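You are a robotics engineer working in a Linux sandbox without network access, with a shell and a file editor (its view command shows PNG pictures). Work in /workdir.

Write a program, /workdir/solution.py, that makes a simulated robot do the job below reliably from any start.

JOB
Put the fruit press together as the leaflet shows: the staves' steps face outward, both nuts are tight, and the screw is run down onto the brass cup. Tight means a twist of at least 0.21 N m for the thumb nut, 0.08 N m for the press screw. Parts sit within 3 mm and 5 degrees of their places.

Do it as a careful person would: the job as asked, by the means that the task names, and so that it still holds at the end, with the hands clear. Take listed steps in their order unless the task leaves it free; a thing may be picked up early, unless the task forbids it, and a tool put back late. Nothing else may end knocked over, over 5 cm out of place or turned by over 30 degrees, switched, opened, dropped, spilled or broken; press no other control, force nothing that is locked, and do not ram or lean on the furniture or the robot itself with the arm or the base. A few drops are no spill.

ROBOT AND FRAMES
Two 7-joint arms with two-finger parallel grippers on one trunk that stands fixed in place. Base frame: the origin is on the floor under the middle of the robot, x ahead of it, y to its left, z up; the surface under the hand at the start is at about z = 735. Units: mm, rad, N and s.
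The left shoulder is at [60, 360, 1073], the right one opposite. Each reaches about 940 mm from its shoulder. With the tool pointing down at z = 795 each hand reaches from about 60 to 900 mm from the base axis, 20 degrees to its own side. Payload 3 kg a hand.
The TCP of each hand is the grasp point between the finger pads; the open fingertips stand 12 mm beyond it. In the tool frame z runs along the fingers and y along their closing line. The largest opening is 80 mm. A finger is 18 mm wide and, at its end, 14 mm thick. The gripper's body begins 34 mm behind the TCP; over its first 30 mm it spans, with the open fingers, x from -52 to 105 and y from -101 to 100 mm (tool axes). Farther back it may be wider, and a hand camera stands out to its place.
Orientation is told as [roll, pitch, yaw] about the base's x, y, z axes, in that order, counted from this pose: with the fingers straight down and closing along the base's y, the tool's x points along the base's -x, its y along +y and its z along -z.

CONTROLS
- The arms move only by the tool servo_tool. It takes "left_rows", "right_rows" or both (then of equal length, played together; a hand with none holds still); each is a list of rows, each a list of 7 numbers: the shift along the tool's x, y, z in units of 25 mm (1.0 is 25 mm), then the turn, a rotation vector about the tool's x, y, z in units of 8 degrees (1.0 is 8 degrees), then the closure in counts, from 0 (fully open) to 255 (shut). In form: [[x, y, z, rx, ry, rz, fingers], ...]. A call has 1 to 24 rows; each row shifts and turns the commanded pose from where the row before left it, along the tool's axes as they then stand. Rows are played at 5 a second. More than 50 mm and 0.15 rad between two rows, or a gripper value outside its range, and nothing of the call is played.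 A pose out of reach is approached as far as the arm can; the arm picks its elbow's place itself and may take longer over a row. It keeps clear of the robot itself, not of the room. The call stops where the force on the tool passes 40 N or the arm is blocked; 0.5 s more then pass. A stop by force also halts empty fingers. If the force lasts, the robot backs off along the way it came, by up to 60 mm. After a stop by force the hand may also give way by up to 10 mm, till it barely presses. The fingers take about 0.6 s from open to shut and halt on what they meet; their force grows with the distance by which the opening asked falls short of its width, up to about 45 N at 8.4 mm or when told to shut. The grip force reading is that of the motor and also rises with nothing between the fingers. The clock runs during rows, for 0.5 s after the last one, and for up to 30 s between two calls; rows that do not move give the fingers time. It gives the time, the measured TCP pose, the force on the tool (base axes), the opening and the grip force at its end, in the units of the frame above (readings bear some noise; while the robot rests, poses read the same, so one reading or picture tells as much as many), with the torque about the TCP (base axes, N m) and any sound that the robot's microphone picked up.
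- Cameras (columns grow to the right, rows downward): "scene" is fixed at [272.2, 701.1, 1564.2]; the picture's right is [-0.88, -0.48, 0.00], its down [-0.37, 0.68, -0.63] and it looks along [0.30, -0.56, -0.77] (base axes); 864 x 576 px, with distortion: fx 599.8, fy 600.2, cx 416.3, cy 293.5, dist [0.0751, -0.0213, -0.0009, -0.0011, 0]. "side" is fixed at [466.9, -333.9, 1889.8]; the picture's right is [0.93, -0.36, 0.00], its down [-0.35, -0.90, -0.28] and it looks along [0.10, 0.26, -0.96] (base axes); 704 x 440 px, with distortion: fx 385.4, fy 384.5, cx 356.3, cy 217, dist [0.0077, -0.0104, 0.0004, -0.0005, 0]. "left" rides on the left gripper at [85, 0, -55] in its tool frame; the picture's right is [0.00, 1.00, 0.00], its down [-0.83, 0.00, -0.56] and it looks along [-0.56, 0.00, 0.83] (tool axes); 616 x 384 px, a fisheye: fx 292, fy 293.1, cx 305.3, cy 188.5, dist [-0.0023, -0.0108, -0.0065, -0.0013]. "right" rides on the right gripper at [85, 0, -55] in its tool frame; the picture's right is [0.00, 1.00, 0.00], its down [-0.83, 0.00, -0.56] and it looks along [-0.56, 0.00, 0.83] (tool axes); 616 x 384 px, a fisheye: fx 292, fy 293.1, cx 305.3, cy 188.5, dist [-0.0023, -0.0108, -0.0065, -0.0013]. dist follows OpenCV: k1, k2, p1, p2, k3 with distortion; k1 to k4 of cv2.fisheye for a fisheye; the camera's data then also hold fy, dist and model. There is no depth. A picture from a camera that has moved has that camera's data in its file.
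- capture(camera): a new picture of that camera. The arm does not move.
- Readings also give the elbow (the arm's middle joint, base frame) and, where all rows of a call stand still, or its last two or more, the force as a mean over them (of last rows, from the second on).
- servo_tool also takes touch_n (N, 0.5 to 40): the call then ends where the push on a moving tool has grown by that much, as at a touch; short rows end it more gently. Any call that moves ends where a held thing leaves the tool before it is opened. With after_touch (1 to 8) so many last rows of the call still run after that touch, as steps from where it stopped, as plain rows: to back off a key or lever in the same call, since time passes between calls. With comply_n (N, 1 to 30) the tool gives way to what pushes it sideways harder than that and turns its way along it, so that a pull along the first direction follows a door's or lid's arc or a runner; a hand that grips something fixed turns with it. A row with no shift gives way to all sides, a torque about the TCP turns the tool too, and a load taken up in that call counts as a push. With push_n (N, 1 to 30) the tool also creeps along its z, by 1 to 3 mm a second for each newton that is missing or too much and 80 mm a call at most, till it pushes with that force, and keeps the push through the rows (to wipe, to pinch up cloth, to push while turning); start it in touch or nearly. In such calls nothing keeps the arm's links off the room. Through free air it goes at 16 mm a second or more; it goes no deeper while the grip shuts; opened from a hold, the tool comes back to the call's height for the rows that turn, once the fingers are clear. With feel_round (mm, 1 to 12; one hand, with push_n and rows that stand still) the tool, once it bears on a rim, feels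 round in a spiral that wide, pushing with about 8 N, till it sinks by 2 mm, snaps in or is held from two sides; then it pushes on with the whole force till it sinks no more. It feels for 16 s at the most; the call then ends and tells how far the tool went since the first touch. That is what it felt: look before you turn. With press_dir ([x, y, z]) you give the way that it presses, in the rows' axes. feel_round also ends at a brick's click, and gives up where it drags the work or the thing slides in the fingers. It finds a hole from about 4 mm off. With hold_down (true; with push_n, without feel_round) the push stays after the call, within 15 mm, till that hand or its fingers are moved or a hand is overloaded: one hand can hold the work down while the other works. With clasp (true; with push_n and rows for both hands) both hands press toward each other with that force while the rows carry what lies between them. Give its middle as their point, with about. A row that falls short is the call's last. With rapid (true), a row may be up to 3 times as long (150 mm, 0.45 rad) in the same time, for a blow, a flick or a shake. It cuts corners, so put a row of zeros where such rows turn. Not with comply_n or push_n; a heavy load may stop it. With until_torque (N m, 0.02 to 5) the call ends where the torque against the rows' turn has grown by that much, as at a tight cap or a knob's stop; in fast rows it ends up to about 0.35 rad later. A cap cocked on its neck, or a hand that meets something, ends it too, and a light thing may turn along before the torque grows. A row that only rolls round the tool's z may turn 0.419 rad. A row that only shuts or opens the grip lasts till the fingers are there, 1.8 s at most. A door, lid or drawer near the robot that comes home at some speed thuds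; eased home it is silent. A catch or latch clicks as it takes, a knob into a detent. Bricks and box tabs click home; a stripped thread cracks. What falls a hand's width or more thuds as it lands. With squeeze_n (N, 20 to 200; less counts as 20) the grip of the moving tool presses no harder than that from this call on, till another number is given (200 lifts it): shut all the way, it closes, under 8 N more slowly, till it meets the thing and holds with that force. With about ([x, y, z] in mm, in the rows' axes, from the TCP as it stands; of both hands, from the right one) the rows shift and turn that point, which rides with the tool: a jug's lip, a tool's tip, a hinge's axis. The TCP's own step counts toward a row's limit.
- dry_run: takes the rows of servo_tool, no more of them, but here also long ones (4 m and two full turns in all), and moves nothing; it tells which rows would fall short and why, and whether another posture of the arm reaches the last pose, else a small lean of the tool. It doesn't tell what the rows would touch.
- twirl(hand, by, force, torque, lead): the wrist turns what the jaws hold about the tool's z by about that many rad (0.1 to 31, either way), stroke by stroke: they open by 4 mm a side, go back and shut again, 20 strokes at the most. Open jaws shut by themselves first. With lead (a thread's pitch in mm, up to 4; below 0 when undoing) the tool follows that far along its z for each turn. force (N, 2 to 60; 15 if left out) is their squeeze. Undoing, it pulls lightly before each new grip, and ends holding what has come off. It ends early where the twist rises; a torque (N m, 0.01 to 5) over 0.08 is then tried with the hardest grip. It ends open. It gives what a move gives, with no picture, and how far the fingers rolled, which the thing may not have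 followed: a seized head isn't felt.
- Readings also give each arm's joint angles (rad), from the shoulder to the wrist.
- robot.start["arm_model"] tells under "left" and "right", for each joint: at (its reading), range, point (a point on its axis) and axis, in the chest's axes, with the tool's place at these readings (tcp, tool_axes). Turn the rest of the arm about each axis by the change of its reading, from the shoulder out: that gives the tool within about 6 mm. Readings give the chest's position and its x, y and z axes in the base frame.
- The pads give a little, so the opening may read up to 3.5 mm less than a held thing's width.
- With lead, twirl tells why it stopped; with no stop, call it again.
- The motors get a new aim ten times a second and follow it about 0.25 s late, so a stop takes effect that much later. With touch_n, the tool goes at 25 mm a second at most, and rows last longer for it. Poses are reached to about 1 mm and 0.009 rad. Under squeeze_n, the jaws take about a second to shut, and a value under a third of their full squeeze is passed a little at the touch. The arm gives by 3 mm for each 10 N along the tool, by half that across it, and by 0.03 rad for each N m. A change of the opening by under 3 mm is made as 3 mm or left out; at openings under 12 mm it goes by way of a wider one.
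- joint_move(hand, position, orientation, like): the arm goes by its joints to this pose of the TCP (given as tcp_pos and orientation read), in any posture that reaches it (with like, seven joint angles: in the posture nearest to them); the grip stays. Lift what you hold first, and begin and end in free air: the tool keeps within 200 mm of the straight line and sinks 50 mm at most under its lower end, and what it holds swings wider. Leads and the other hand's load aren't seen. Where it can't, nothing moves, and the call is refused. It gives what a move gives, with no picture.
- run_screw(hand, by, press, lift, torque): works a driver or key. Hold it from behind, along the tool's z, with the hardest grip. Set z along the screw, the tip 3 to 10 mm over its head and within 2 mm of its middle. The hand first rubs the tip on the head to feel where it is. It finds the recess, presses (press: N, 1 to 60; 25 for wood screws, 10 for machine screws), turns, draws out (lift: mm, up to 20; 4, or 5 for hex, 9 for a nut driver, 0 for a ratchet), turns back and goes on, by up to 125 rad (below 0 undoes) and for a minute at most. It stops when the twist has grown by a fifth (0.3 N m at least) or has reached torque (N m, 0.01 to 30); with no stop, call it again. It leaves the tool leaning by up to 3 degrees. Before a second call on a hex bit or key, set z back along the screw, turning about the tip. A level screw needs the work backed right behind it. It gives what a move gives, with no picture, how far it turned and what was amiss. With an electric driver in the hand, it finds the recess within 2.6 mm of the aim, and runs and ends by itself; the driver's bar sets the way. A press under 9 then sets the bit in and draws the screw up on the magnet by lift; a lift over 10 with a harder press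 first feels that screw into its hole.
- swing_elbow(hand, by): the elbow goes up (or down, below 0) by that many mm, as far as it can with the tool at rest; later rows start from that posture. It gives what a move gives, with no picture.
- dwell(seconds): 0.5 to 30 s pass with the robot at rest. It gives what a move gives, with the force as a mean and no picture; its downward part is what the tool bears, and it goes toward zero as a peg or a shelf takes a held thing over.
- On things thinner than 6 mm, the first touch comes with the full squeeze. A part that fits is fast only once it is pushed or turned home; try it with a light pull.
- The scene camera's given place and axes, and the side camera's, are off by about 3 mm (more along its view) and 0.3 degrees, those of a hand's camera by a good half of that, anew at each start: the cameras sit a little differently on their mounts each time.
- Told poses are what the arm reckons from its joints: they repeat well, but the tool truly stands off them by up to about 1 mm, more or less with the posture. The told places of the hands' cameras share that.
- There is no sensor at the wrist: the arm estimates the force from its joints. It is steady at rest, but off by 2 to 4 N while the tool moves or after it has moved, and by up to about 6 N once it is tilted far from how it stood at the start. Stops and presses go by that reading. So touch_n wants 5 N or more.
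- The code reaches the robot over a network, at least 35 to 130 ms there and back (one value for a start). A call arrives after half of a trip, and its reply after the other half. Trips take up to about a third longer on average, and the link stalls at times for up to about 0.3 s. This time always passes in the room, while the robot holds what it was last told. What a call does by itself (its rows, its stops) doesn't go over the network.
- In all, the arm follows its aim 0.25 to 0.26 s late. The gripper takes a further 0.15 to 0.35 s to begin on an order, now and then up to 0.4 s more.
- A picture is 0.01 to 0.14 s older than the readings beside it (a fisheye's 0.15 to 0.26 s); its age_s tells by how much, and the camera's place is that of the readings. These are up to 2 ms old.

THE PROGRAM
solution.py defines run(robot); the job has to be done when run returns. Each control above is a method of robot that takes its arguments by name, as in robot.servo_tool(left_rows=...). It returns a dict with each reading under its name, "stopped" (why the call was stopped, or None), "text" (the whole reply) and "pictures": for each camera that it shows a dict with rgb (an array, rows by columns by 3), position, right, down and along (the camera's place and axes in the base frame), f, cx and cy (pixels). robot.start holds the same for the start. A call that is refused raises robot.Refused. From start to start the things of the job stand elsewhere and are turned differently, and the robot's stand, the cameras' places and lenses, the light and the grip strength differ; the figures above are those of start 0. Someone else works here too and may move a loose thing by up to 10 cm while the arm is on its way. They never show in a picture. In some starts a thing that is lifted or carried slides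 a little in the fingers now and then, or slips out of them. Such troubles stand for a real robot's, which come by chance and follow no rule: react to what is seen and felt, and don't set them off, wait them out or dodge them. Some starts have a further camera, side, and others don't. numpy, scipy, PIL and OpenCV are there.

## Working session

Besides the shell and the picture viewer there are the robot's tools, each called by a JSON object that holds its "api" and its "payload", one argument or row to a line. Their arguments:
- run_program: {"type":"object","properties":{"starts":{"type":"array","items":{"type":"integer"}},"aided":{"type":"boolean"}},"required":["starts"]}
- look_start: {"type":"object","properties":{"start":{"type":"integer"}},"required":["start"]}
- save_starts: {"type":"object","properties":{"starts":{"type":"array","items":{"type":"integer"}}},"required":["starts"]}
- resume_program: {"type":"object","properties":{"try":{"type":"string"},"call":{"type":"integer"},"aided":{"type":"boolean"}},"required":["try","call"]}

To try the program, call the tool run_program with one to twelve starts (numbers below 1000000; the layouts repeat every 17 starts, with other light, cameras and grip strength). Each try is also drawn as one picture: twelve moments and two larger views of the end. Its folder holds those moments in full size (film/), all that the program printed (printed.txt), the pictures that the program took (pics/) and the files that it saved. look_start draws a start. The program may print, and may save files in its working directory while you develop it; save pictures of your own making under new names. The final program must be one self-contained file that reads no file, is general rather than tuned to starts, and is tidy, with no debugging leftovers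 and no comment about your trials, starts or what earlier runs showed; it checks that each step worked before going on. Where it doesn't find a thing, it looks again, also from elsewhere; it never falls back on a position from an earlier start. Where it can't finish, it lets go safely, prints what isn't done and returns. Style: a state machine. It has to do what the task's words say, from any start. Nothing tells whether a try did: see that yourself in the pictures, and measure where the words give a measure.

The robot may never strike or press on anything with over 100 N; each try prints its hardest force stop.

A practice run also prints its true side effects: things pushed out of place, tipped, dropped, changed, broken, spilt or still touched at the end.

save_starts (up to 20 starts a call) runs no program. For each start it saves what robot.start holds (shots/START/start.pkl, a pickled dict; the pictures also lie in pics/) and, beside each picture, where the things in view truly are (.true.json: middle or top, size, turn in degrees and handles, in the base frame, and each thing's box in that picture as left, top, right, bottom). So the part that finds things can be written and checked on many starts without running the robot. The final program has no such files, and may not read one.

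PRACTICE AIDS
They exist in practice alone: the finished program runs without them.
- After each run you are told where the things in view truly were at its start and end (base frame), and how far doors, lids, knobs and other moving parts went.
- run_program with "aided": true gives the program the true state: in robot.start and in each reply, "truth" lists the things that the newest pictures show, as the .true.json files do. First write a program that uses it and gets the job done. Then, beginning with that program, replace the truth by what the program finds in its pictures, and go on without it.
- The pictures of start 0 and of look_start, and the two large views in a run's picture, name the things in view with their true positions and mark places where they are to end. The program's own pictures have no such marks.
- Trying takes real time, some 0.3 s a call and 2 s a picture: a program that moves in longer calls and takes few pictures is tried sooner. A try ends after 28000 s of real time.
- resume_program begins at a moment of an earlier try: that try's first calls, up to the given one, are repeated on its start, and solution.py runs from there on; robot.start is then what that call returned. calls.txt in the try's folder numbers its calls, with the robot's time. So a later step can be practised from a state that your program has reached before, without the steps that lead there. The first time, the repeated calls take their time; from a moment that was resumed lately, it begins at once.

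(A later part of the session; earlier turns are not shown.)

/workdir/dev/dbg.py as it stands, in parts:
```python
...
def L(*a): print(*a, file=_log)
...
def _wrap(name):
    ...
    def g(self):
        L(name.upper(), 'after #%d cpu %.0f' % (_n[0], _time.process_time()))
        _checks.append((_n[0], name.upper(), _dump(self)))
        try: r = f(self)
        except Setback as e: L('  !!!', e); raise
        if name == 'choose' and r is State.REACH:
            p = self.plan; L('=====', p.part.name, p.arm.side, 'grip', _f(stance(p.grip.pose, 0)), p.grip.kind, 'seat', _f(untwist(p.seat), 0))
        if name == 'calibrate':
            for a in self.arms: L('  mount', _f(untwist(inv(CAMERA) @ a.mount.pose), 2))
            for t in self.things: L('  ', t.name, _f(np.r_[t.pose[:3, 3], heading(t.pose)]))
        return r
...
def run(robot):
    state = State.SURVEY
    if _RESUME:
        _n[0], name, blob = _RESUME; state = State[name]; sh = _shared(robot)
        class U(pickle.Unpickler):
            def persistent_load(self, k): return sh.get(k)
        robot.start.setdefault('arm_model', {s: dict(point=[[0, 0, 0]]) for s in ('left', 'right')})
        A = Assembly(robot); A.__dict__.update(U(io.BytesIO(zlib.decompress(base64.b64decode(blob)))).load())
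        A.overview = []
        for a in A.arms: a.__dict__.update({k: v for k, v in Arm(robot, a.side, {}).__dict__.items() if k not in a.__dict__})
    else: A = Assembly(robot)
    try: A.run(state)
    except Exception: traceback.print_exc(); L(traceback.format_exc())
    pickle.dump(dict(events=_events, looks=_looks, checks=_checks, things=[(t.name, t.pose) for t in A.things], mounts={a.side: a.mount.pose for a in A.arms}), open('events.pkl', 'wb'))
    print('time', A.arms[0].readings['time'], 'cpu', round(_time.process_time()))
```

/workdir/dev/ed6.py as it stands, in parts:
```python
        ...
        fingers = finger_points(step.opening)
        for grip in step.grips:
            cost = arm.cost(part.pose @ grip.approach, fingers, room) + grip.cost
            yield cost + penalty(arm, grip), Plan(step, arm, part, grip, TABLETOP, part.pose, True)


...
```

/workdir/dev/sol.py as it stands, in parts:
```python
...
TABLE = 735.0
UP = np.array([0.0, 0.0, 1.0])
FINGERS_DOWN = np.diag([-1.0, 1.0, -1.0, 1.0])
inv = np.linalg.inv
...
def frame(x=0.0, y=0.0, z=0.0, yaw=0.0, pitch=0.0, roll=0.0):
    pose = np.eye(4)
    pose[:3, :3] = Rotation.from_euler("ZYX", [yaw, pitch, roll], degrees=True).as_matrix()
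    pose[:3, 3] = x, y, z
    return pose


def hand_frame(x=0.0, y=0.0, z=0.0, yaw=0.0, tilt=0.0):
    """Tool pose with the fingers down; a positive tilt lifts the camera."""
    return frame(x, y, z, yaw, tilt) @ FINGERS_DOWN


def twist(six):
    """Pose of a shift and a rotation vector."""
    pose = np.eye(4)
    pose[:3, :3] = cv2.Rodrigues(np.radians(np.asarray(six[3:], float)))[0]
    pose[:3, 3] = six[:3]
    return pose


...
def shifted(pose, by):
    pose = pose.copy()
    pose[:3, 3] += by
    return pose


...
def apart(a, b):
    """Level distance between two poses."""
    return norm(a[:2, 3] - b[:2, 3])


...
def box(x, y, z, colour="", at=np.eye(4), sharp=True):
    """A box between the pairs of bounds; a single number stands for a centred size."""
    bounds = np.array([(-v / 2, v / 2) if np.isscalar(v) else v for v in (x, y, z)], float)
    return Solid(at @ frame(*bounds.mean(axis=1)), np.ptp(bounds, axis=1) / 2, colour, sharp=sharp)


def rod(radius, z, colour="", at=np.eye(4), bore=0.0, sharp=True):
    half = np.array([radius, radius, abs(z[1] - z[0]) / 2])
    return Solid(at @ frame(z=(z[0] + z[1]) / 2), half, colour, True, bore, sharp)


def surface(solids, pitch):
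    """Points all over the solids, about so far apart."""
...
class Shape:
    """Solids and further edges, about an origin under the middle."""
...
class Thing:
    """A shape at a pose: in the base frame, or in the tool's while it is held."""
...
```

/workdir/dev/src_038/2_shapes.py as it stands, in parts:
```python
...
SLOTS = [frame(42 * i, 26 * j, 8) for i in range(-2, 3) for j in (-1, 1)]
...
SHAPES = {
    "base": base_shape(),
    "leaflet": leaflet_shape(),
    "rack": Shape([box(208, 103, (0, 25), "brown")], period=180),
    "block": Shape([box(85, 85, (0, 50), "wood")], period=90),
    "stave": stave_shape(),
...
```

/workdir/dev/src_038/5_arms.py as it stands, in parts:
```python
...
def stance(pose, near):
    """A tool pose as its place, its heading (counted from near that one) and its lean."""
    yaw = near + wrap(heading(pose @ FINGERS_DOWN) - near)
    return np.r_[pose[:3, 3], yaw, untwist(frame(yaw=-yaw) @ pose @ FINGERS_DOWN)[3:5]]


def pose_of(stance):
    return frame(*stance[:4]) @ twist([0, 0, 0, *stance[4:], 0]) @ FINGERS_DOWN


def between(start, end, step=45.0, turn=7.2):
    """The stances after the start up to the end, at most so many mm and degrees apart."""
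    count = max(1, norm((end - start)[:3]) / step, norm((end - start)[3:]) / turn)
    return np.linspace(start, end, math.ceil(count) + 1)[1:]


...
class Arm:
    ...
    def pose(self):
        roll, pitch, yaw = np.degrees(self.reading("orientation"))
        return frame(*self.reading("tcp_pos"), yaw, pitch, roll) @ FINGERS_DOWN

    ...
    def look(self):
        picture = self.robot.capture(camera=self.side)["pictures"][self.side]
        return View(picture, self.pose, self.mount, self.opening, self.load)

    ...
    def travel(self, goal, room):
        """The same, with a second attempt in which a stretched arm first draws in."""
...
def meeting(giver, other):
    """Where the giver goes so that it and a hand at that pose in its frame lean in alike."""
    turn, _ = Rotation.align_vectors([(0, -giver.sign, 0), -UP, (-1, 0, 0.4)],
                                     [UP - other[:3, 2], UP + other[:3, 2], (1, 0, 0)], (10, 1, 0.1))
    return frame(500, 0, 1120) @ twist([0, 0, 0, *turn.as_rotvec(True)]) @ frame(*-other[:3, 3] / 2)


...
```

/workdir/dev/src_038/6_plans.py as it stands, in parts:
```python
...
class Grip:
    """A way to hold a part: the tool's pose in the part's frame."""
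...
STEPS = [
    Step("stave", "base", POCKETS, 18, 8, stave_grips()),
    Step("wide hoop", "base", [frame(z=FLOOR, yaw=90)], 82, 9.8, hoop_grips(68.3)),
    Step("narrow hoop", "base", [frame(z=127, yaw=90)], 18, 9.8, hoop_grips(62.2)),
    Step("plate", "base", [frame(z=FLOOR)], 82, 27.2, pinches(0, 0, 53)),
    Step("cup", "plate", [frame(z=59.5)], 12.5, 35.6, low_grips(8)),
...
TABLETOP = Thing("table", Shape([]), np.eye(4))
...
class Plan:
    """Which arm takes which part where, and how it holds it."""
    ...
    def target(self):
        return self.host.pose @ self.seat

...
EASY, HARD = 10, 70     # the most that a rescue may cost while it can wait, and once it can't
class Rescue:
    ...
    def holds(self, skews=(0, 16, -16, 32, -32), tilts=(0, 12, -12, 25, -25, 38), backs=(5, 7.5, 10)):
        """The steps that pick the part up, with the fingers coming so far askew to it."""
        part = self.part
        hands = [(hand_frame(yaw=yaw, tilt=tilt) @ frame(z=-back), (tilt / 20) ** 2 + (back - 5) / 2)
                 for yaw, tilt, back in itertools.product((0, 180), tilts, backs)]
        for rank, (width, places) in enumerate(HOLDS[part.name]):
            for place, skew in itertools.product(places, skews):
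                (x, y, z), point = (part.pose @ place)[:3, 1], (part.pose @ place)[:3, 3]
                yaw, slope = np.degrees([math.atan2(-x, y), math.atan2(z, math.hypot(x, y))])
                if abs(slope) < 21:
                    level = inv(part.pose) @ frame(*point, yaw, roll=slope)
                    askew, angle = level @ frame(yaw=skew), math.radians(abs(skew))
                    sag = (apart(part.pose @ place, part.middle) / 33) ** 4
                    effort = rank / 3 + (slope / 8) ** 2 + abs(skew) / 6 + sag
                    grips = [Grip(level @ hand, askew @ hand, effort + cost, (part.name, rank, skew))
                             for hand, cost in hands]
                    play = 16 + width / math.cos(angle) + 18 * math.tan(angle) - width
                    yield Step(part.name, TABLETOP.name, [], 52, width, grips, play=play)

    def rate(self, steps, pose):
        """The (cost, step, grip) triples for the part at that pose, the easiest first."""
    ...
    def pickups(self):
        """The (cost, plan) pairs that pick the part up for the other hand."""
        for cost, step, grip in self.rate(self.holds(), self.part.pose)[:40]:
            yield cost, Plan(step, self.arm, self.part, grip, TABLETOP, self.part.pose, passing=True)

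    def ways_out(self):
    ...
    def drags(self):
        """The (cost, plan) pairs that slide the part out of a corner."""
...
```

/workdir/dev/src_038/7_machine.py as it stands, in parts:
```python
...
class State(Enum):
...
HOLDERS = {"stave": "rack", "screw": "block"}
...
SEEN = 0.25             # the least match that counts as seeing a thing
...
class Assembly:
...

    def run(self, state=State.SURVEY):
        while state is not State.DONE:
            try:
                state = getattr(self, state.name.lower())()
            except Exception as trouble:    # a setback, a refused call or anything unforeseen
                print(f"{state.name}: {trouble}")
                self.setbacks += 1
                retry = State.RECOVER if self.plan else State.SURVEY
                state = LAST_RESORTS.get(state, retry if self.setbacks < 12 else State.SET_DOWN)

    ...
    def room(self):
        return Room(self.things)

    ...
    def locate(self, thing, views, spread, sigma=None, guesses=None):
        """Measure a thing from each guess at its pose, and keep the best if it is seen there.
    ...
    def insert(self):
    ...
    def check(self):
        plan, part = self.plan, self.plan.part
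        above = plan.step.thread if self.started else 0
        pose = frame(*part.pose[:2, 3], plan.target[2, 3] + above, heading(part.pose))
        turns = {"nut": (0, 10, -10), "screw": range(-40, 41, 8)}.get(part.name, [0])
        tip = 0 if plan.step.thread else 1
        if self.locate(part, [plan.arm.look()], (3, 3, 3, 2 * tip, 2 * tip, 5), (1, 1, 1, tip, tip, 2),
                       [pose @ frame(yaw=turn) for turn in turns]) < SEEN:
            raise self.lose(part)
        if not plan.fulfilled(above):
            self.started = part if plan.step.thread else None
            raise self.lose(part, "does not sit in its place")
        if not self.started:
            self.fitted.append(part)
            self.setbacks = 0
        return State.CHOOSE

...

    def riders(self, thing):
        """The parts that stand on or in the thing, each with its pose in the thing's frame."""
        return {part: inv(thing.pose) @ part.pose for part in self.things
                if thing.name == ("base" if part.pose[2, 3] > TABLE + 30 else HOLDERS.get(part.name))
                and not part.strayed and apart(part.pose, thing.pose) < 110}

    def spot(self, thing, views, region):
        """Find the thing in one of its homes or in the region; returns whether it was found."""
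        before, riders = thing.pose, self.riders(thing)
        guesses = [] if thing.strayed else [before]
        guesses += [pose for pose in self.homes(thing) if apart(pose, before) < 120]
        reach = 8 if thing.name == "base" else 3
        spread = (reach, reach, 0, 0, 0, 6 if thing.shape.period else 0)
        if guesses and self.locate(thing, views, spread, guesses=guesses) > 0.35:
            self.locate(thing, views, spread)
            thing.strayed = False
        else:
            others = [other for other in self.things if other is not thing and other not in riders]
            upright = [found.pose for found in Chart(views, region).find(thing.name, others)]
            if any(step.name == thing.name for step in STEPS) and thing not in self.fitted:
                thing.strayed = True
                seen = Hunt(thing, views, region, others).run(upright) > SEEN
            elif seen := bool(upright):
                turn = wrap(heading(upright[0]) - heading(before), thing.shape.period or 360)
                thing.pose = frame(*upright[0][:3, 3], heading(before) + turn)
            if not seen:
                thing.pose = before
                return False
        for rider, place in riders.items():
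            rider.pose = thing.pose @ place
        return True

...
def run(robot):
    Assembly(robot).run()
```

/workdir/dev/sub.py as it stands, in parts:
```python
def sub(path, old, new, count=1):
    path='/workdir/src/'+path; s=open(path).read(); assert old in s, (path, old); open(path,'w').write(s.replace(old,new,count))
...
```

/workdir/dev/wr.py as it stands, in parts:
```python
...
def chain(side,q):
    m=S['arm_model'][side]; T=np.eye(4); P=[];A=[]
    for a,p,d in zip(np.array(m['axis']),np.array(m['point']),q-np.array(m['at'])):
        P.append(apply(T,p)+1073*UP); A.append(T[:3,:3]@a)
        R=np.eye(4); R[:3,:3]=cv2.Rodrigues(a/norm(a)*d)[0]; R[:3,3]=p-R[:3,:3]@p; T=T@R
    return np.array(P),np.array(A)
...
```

```bash
cd /workdir; n=$(grep -n "^RELEASE" runs/038_start83/log.txt | tail -1 | cut -d: -f1); sed -n "$((n-12)),$((n+16))p" runs/038_start83/log.txt | sed -E 's/stopped in row/row/' | cut -c1-235;  n=$(grep -n "nut is not where" runs/038_start91/log.txt | head -1 | cut -d: -f1); sed -n "$((n-10)),$((n+22))p" runs/038_start91/log.txt | grep -vE "^[A-Z_]+ after" | sed -E 's/stopped in row/row/' | cut -c1-215
```

```text
  #480 t1150 r 7 touch_n=8 [448.0 -51.0 990.5 173.3 -0.1 0.2] F[-0.5 -0.2 0.9] Tz 0.06 w 33.3  
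  #481 t1151 r 1  [448.3 -49.5 990.4 172.9 -0.1 -0.1] F[1.2 3.5 0.8] Tz -0.03 w 23.4  
  #482 t1156 r 24 push_n=4 until_torque=0.25 [448.1 -49.6 989.2 77.0 -0.0 0.2] F[-1.6 3.1 3.2] Tz -0.03 w 23.4  
  #483 t1162 r 21 push_n=4 until_torque=0.25 [447.6 -49.6 988.5 -6.5 -0.1 -0.0] F[-1.5 3.3 4.7] Tz 0.04 w 23.4  
  #484 t1164 r 1  [447.5 -49.6 988.4 -6.5 -0.1 -0.0] F[-0.4 0.6 0.4] Tz 0.03 w 33.3  
  #485 t1164 r 2  [447.7 -50.1 1010.9 -6.5 -0.1 -0.1] F[-1.0 0.8 0.6] Tz -0.16 w 33.3  
  #486 t1167 r 9  [447.6 -49.8 1010.8 173.8 0.1 0.0] F[-0.3 0.2 1.6] Tz -0.14 w 33.3  
  #487 t1169 r 7 touch_n=8 [448.4 -51.5 987.7 173.3 0.1 0.0] F[-1.0 0.7 1.3] Tz -0.07 w 33.3  
  #488 t1170 r 1  [448.6 -49.5 987.8 173.0 -0.1 0.0] F[1.6 5.3 1.5] Tz -0.11 w 23.4  
  #489 t1178 r 24 push_n=4 until_torque=0.25 [447.9 -50.8 986.6 77.6 -0.0 0.3] F[-3.4 -0.8 4.5] Tz 0.1 w 23.4  
  #490 t1180 r 22 push_n=4 until_torque=0.25 [448.1 -49.8 986.2 52.8 0.2 0.4] F[2.4 1.5 2.4] Tz 0.31 w 23.8  row 8 (right hand): the torque grew by the amount asked
  #491 t1181 r 2  [448.1 -49.8 986.2 52.2 0.2 0.4] F[1.8 -0.2 2.0] Tz 0.77 w 23.8  
RELEASE after #491 cpu 87
  #492 t1182 r 1  [448.3 -50.9 986.2 50.7 0.2 0.4] F[1.4 0.1 1.3] Tz -0.02 w 39.6  
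  #493 t1184 r 5  [447.9 -50.3 1031.3 50.7 0.2 0.4] F[-0.6 0.7 0.5] Tz -0.03 w 39.6  
CHECK after #493 cpu 87
    @494 screw m0.59 [-1.0 -1.5 1.6 -1.0 0.2 37.4] -> [447.7 -49.8 875.8 89.8]
CHOOSE after #494 cpu 87
INSPECT after #494 cpu 87
  #496 t1186 r 5  [369.5 -111.8 1014.4 38.4 0.0 9.9] F[0.3 0.4 0.5] Tz -0.1 w 79.9  
  #498 t1189 r 11  [407.6 -125.6 1015.4 98.8 0.2 10.3] F[-0.3 -0.9 0.3] Tz -0.09 w 79.9  
  #500 t1194 r 19  [363.4 -72.5 1015.3 -21.0 0.1 9.9] F[-0.4 -0.9 1.1] Tz -0.03 w 79.9  
  #502 t1198 r 14  [397.9 -560.4 1128.5 -0.2 0.3 0.1] F[-0.5 0.8 0.0] Tz -0.1 w 79.9  
  #503 t1199 r joint_move position=[400.0, -560.0, 1130.0] orientation=[0.0, 0.0, 0.0] like=[-0.5, -0.4, 0.0, 2.4, 0.0, 1.1, -0.5321609729107796] [399.9 -560.3 1129.3 -0.2 -0.2 -0.0] F[-1.0 0.7 -0.1] Tz 0.0 w 79.9  
    @501 base m0.75 [0.9 -0.6 0.0 0.0 0.0 -0.3] -> [447.4 -50.1 735.3 -89.5]
    @501 wide hoop m0.50 [0.4 -0.5 -2.4 0.0 0.0 -0.0] -> [445.3 -50.1 796.5 -179.5]
    @501 narrow hoop m0.59 [0.3 0.3 -1.3 -0.0 -0.0 -0.0] -> [448.0 -50.5 861.6 -179.8]
    @501 plate m0.82 [-0.7 0.4 -0.7 -0.0 -0.0 -0.0] -> [449.2 -48.4 798.3 -124.5]
    @501 cup m0.55 [-0.9 -0.8 -1.2 -0.0 0.0 0.0] -> [449.3 -49.2 857.2 55.4]
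    @352 nut m0.59 [-0.5 -0.1 1.6 0.1 -0.9 6.6] -> [643.3 -0.1 923.9 57.0]
===== nut right grip [0.6 0.0 20.9 0.0 0.0 6.0] () seat [98 0 190 0 0 150]
  #353 t798 r 24  [563.9 -259.7 895.7 -80.5 0.2 5.9] F[-0.2 1.4 0.8] Tz -0.09 w 45.9  
    @354 nut m0.86 [-0.5 -0.2 0.0 0.0 0.0 -2.5] -> [563.4 -259.0 735.0 -82.9]
  #356 t803 r 24 touch_n=8 [563.2 -259.4 780.0 -82.7 -0.3 6.2] F[-0.6 0.5 2.7] Tz -0.01 w 45.9  
  #357 t805 r 6 touch_n=8 [562.7 -258.3 755.4 -82.7 -0.3 6.2] F[1.1 1.1 2.5] Tz -0.12 w 45.9  
    @358 nut m0.00 [0.0 0.0 0.0 0.0 0.0 -0.0] -> [563.4 -259.0 735.0 -82.9]
  !!! the nut is not where it was
  #359 t806 r 1  [562.8 -258.3 755.6 -82.7 -0.3 6.2] F[1.1 1.0 2.5] Tz -0.12 w 45.9  
  #360 t808 r 7  [562.7 -258.8 895.3 -82.7 -0.1 6.1] F[0.3 -0.1 1.8] Tz -0.07 w 45.9  
  #362 t812 r 16  [465.5 -278.7 1014.6 11.4 0.1 9.9] F[1.0 0.6 1.0] Tz -0.1 w 80.1  
  #364 t814 r 11  [490.7 -308.7 1015.0 71.2 0.1 9.9] F[-1.4 0.9 0.8] Tz -0.08 w 80.1  
  #366 t819 r 19  [479.0 -240.6 1014.9 -48.9 -0.1 9.8] F[0.6 -0.2 2.2] Tz -0.12 w 80.1  
    @367 nut m0.25 [0.0 0.0 0.0 0.0 0.0 -0.0] -> [563.4 -259.0 735.0 -82.9]
    @361 HUNT4 nut r0.89 [485 -270 743]  lean 1 [-0.0 0.0 1.0] [0.89 0.79 0.71 0.63]
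  #368 t827 r 9  [484.9 -270.1 803.2 -48.2 0.3 0.2] F[0.7 0.8 1.8] Tz -0.01 w 80.1  
  #370 t831 r 17  [485.6 -269.9 826.6 57.2 -0.2 0.2] F[0.5 -0.4 1.1] Tz -0.16 w 80.1  
  #372 t835 r 17  [485.2 -269.8 803.3 162.0 0.0 -0.1] F[0.1 -0.6 0.8] Tz -0.1 w 80.1  
    @369 HUNT3 nut r0.74 [486 -270 743]  lean 0 [-0.0 0.0 1.0] [0.74 0.62 0.33 0.28]
===== nut right grip [0.0 0.0 14.0 0.0 0.0 0.0] () seat [98 0 190 0 0 180]
  #374 t843 r 12  [485.6 -270.2 793.6 94.4 0.1 -0.0] F[-0.7 -0.3 1.3] Tz 0.01 w 45.9  
    @375 nut m0.68 [-0.2 -0.1 0.0 -0.0 0.0 -0.2] -> [485.7 -269.8 735.0 94.2]
  #377 t846 r 11 touch_n=8 [485.0 -269.3 749.2 94.5 0.1 0.0] F[-0.7 -0.2 1.9] Tz 0.05 w 45.9  
    @378 nut m0.60 [0.3 0.2 0.0 0.0 -0.0 -0.1] -> [485.5 -269.5 735.0 94.2]
```

View /workdir/runs/038_start90/film.png

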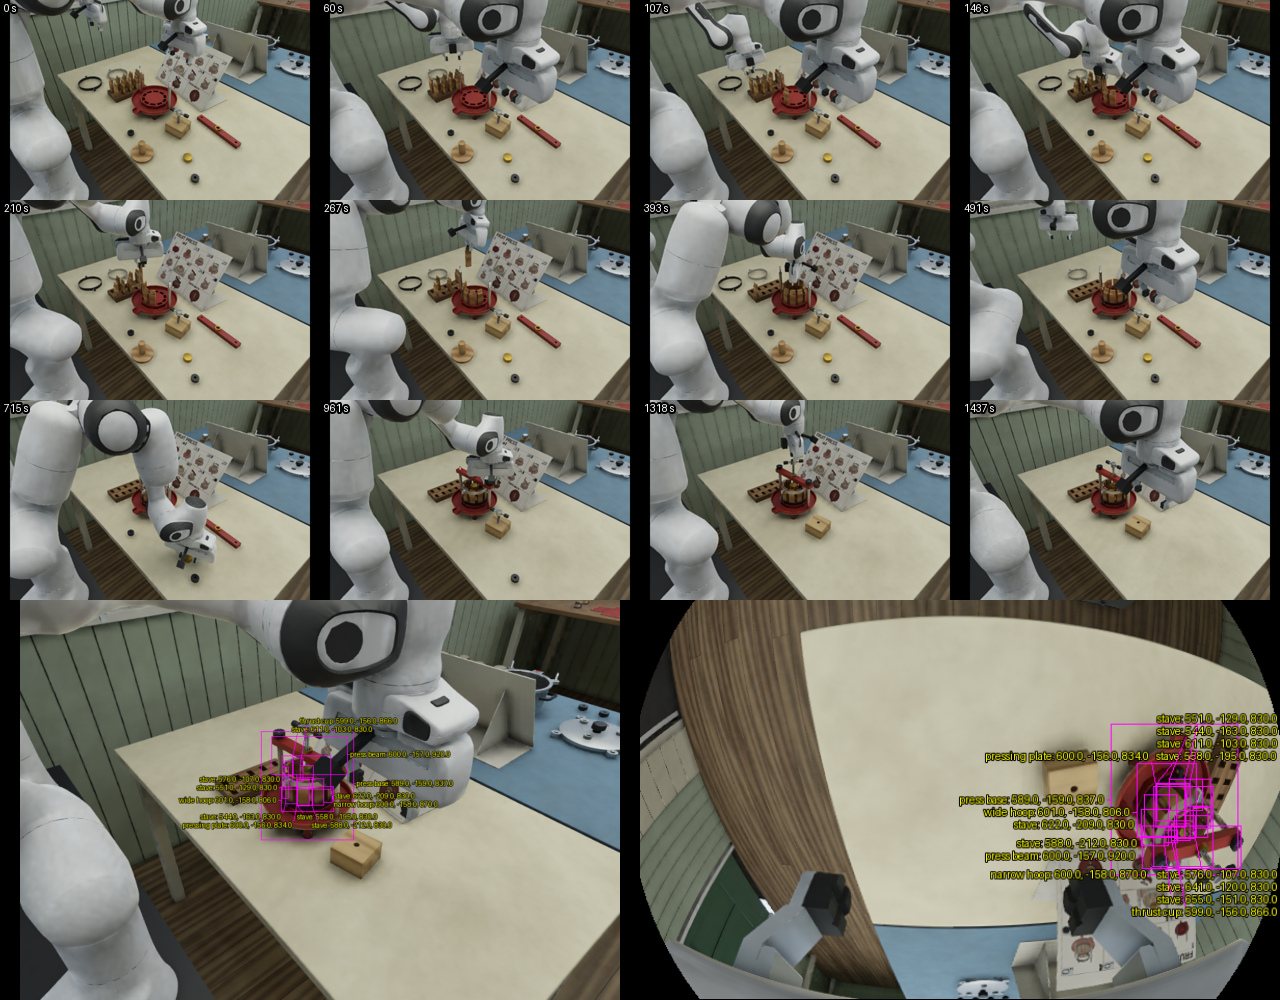

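```bash
cd /workdir; cat build.sh; awk 'length>100{print FILENAME":"FNR": "length": "$0}' src/*; python3 - <<'EOF'
import ast,re,collections
s=open('/workdir/solution.py').read(); t=ast.parse(s)
names=collections.Counter(re.findall(r'[A-Za-z_][A-Za-z_0-9]*',s))
for n in ast.walk(t):
    if isinstance(n,(ast.FunctionDef,ast.ClassDef)) and names[n.name]<2 and n.name.upper() not in names: print('unused?',n.name)
    if isinstance(n,ast.Assign):
        for x in n.targets:
            for y in ast.walk(x):
                if isinstance(y,ast.Name) and names[y.id]<2: print('unused var',y.id)
                if isinstance(y,ast.Attribute) and names[y.attr]<2: print('unused attr',y.attr)
    if isinstance(n,ast.FunctionDef):
        used={y.id for y in ast.walk(n) if isinstance(y,ast.Name) and isinstance(y.ctx,ast.Load)}
        for y in ast.walk(n):
            if isinstance(y,ast.Name) and isinstance(y.ctx,ast.Store) and y.id not in used and y.id!='_': print('unused local',n.name,y.id)
        for a in n.args.args:
            if a.arg not in used and a.arg!='self': print('unused arg',n.name,a.arg)
tops={n.name for n in t.body if isinstance(n,(ast.FunctionDef,ast.ClassDef))}|{x.id for n in t.body if isinstance(n,ast.Assign) for x in n.targets if isinstance(x,ast.Name)}
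for n in ast.walk(t):
    if isinstance(n,ast.FunctionDef):
        loc={y.id for y in ast.walk(n) if isinstance(y,ast.Name) and isinstance(y.ctx,ast.Store)}|{a.arg for a in n.args.args}
        if loc&tops: print('shadow',n.name,loc&tops)
EOF
```

```text
#!/bin/bash
cd /workdir && cat src/[0-9]_*.py > dev/sol.py && if [ -n "$1" ]; then cat dev/sol.py $2 > solution.py; fi
src/2_shapes.py:88: 101: FULL_RACK = Shape(SHAPES["rack"].solids + [box(13.8, 25.8, (17, 82), "wood", slot) for slot in SLOTS]
src/5_arms.py:7: 103: WRIST = surface([rod(28, (-30, 102)), box((0, 240), 36, (88, 92)), box((200, 300), 56, (-20, 80))], 20)
src/5_arms.py:196: 103:         """The (cost, pose) pair of an easy close look at the target, the wrist turned about so far."""
src/5_arms.py:352: 101:                                      [UP - other[:3, 2], UP + other[:3, 2], (1, 0, 0)], (10, 1, 0.1))
src/6_plans.py:145: 101:                 rated.append((effort + crowded + self.arm.cost(seat @ self.grip.pose, fingers, room),
src/6_plans.py:203: 102:     def holds(self, skews=(0, 16, -16, 32, -32), tilts=(0, 12, -12, 25, -25, 38), backs=(5, 7.5, 10)):
src/6_plans.py:206: 101:         hands = [(hand_frame(yaw=yaw, tilt=tilt) @ frame(z=-back), (tilt / 20) ** 2 + (back - 5) / 2)
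src/6_plans.py:217: 101:                     grips = [Grip(level @ hand, askew @ hand, effort + cost, (part.name, rank, skew))
src/6_plans.py:227: 103:             rated += [(self.arm.cost(pose @ grip.approach, fingers, self.room) + grip.cost, step, grip)
src/6_plans.py:234: 101:             yield cost, Plan(step, self.arm, self.part, grip, TABLETOP, self.part.pose, passing=True)
src/6_plans.py:276: 105:                 plan = Plan(step, self.arm, part, grip, TABLETOP, shifted(part.pose, way), dragging=True)
src/7_machine.py:136: 101:                 self.things += [Thing("stave", SHAPES["stave"], thing.pose @ slot) for slot in SLOTS]
src/7_machine.py:281: 102:         arm.travel(shifted(arm.pose @ frame(8, 8), plan.step.aside * plan.target[:3, 1]), self.room())
src/7_machine.py:345: 103:         if self.locate(part, [plan.arm.look()], (3, 3, 3, 2 * tip, 2 * tip, 5), (1, 1, 1, tip, tip, 2),
src/7_machine.py:381: 104:             for cost, plan in itertools.chain(rescue.pickups(), rescue.drags() if limit > EASY else []):
src/7_machine.py:591: 101:                 if thing.name == ("base" if part.pose[2, 3] > TABLE + 30 else HOLDERS.get(part.name))
src/7_machine.py:689: 105:         print("Not done:", ", ".join(step.name for step in STEPS if fitted[step.name] < len(step.seats)))
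unused? __post_init__
shadow pose_of {'stance'}
```

```bash
cd /workdir/dev; cat > ed15.py <<'EOF'
from sub import *
sub('2_shapes.py','''FULL_RACK = Shape(SHAPES["rack"].solids + [box(13.8, 25.8, (17, 82), "wood", slot) for slot in SLOTS]
''','''FULL_RACK = Shape(SHAPES["rack"].solids
                  + [box(13.8, 25.8, (17, 82), "wood", slot) for slot in SLOTS]
''')
A='5_arms.py'
sub(A,'''WRIST = surface([rod(28, (-30, 102)), box((0, 240), 36, (88, 92)), box((200, 300), 56, (-20, 80))], 20)''',
'''WRIST = surface([rod(28, (-30, 102)), box((0, 240), 36, (88, 92)),
                 box((200, 300), 56, (-20, 80))], 20)''')
sub(A,'''"""The (cost, pose) pair of an easy close look at the target, the wrist turned about so far."""''',
'''"""The (cost, pose) pair of an easy close look at the target, the wrist turned so far."""''')
sub(A,'''    turn, _ = Rotation.align_vectors([(0, -giver.sign, 0), -UP, (-1, 0, 0.4)],
                                     [UP - other[:3, 2], UP + other[:3, 2], (1, 0, 0)], (10, 1, 0.1))
''','''    axes = [UP - other[:3, 2], UP + other[:3, 2], (1, 0, 0)]
    turn, _ = Rotation.align_vectors([(0, -giver.sign, 0), -UP, (-1, 0, 0.4)], axes, (10, 1, 0.1))
''')
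sub(A,'''def pose_of(stance):
    return frame(*stance[:4]) @ twist([0, 0, 0, *stance[4:], 0]) @ FINGERS_DOWN''','''def pose_of(six):
    """The tool pose of a stance."""
    return frame(*six[:4]) @ twist([0, 0, 0, *six[4:], 0]) @ FINGERS_DOWN''')
P='6_plans.py'
sub(P,'''                rated.append((effort + crowded + self.arm.cost(seat @ self.grip.pose, fingers, room),
                              seat))
''','''                awkward = self.arm.cost(seat @ self.grip.pose, fingers, room)
                rated.append((effort + crowded + awkward, seat))
''')
sub(P,'''    def holds(self, skews=(0, 16, -16, 32, -32), tilts=(0, 12, -12, 25, -25, 38), backs=(5, 7.5, 10)):
''','''    def holds(self, skews=(0, 16, -16, 32, -32), tilts=(0, 12, -12, 25, -25, 38),
              backs=(5, 7.5, 10)):
''')
sub(P,'''        hands = [(hand_frame(yaw=yaw, tilt=tilt) @ frame(z=-back), (tilt / 20) ** 2 + (back - 5) / 2)
''','''        hands = [(hand_frame(yaw=yaw, tilt=tilt) @ frame(z=-back),
                  (tilt / 20) ** 2 + (back - 5) / 2)
''')
sub(P,'''                    grips = [Grip(level @ hand, askew @ hand, effort + cost, (part.name, rank, skew))
                             for hand, cost in hands]
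''','''                    kind = part.name, rank, skew
                    grips = [Grip(level @ hand, askew @ hand, effort + cost, kind)
                             for hand, cost in hands]
''')
sub(P,'''            rated += [(self.arm.cost(pose @ grip.approach, fingers, self.room) + grip.cost, step, grip)
                      for grip in step.grips]
''','''            for grip in step.grips:
                cost = self.arm.cost(pose @ grip.approach, fingers, self.room)
                rated.append((cost + grip.cost, step, grip))
''')
sub(P,'''        for cost, step, grip in self.rate(self.holds(), self.part.pose)[:40]:
            yield cost, Plan(step, self.arm, self.part, grip, TABLETOP, self.part.pose, passing=True)
''','''        part = self.part
        for cost, step, grip in self.rate(self.holds(), part.pose)[:40]:
            yield cost, Plan(step, self.arm, part, grip, TABLETOP, part.pose, passing=True)
''')
sub(P,'''                plan = Plan(step, self.arm, part, grip, TABLETOP, shifted(part.pose, way), dragging=True)
''','''                goal = shifted(part.pose, way)
                plan = Plan(step, self.arm, part, grip, TABLETOP, goal, dragging=True)
''')
M='7_machine.py'
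sub(M,'''                self.things += [Thing("stave", SHAPES["stave"], thing.pose @ slot) for slot in SLOTS]
''','''                for slot in SLOTS:
                    self.things.append(Thing("stave", SHAPES["stave"], thing.pose @ slot))
''')
sub(M,'''        arm.travel(shifted(arm.pose @ frame(8, 8), plan.step.aside * plan.target[:3, 1]), self.room())
''','''        aside = plan.step.aside * plan.target[:3, 1]
        arm.travel(shifted(arm.pose @ frame(8, 8), aside), self.room())
''')
sub(M,'''        tip = 0 if plan.step.thread else 1
        if self.locate(part, [plan.arm.look()], (3, 3, 3, 2 * tip, 2 * tip, 5), (1, 1, 1, tip, tip, 2),
                       [pose @ frame(yaw=turn) for turn in turns]) < SEEN:
''','''        tip = 0 if plan.step.thread else 1
        spread, sigma = (3, 3, 3, 2 * tip, 2 * tip, 5), (1, 1, 1, tip, tip, 2)
        guesses = [pose @ frame(yaw=turn) for turn in turns]
        if self.locate(part, [plan.arm.look()], spread, sigma, guesses) < SEEN:
''')
sub(M,'''            for cost, plan in itertools.chain(rescue.pickups(), rescue.drags() if limit > EASY else []):
''','''            drags = rescue.drags() if limit > EASY else []
            for cost, plan in itertools.chain(rescue.pickups(), drags):
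''')
between(M,'    def riders','    def spot','''    def riders(self, thing):
        """The parts that stand on or in the thing, each with its pose in the thing's frame."""
        riders = {}
        for part in self.things:
            support = "base" if part.pose[2, 3] > TABLE + 30 else HOLDERS.get(part.name)
            if thing.name == support and not part.strayed and apart(part.pose, thing.pose) < 110:
                riders[part] = inv(thing.pose) @ part.pose
        return riders

''')
sub(M,'''        print("Not done:", ", ".join(step.name for step in STEPS if fitted[step.name] < len(step.seats)))
''','''        missing = [step.name for step in STEPS if fitted[step.name] < len(step.seats)]
        print("Not done:", ", ".join(missing))
''')
sub(M,'''    def run(self, state=State.SURVEY):
''','''    def run(self):
        state = State.SURVEY
''')
s=open('dbg.py').read()
s=s.replace('''    try: A.run(state)
''','''    if _RESUME:
        def once(): del A.survey; return state
        A.survey = once
    try: A.run()
''').replace('''        except Setback as e: L('  !!!', e); raise
''','''        except Setback as e: L('  !!!', e); raise
        except Exception as e: L('  !!! ERROR', traceback.format_exc()); raise
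''')
open('dbg.py','w').write(s)
EOF
python3 ed15.py; cd ..; ./build.sh 1 dev/dbg.py; awk 'length>100{print FILENAME":"FNR": "length": "$0}' src/*; python3 -c "import sys; sys.path.insert(0,'dev'); import sol"
```

```text
(no output)
```

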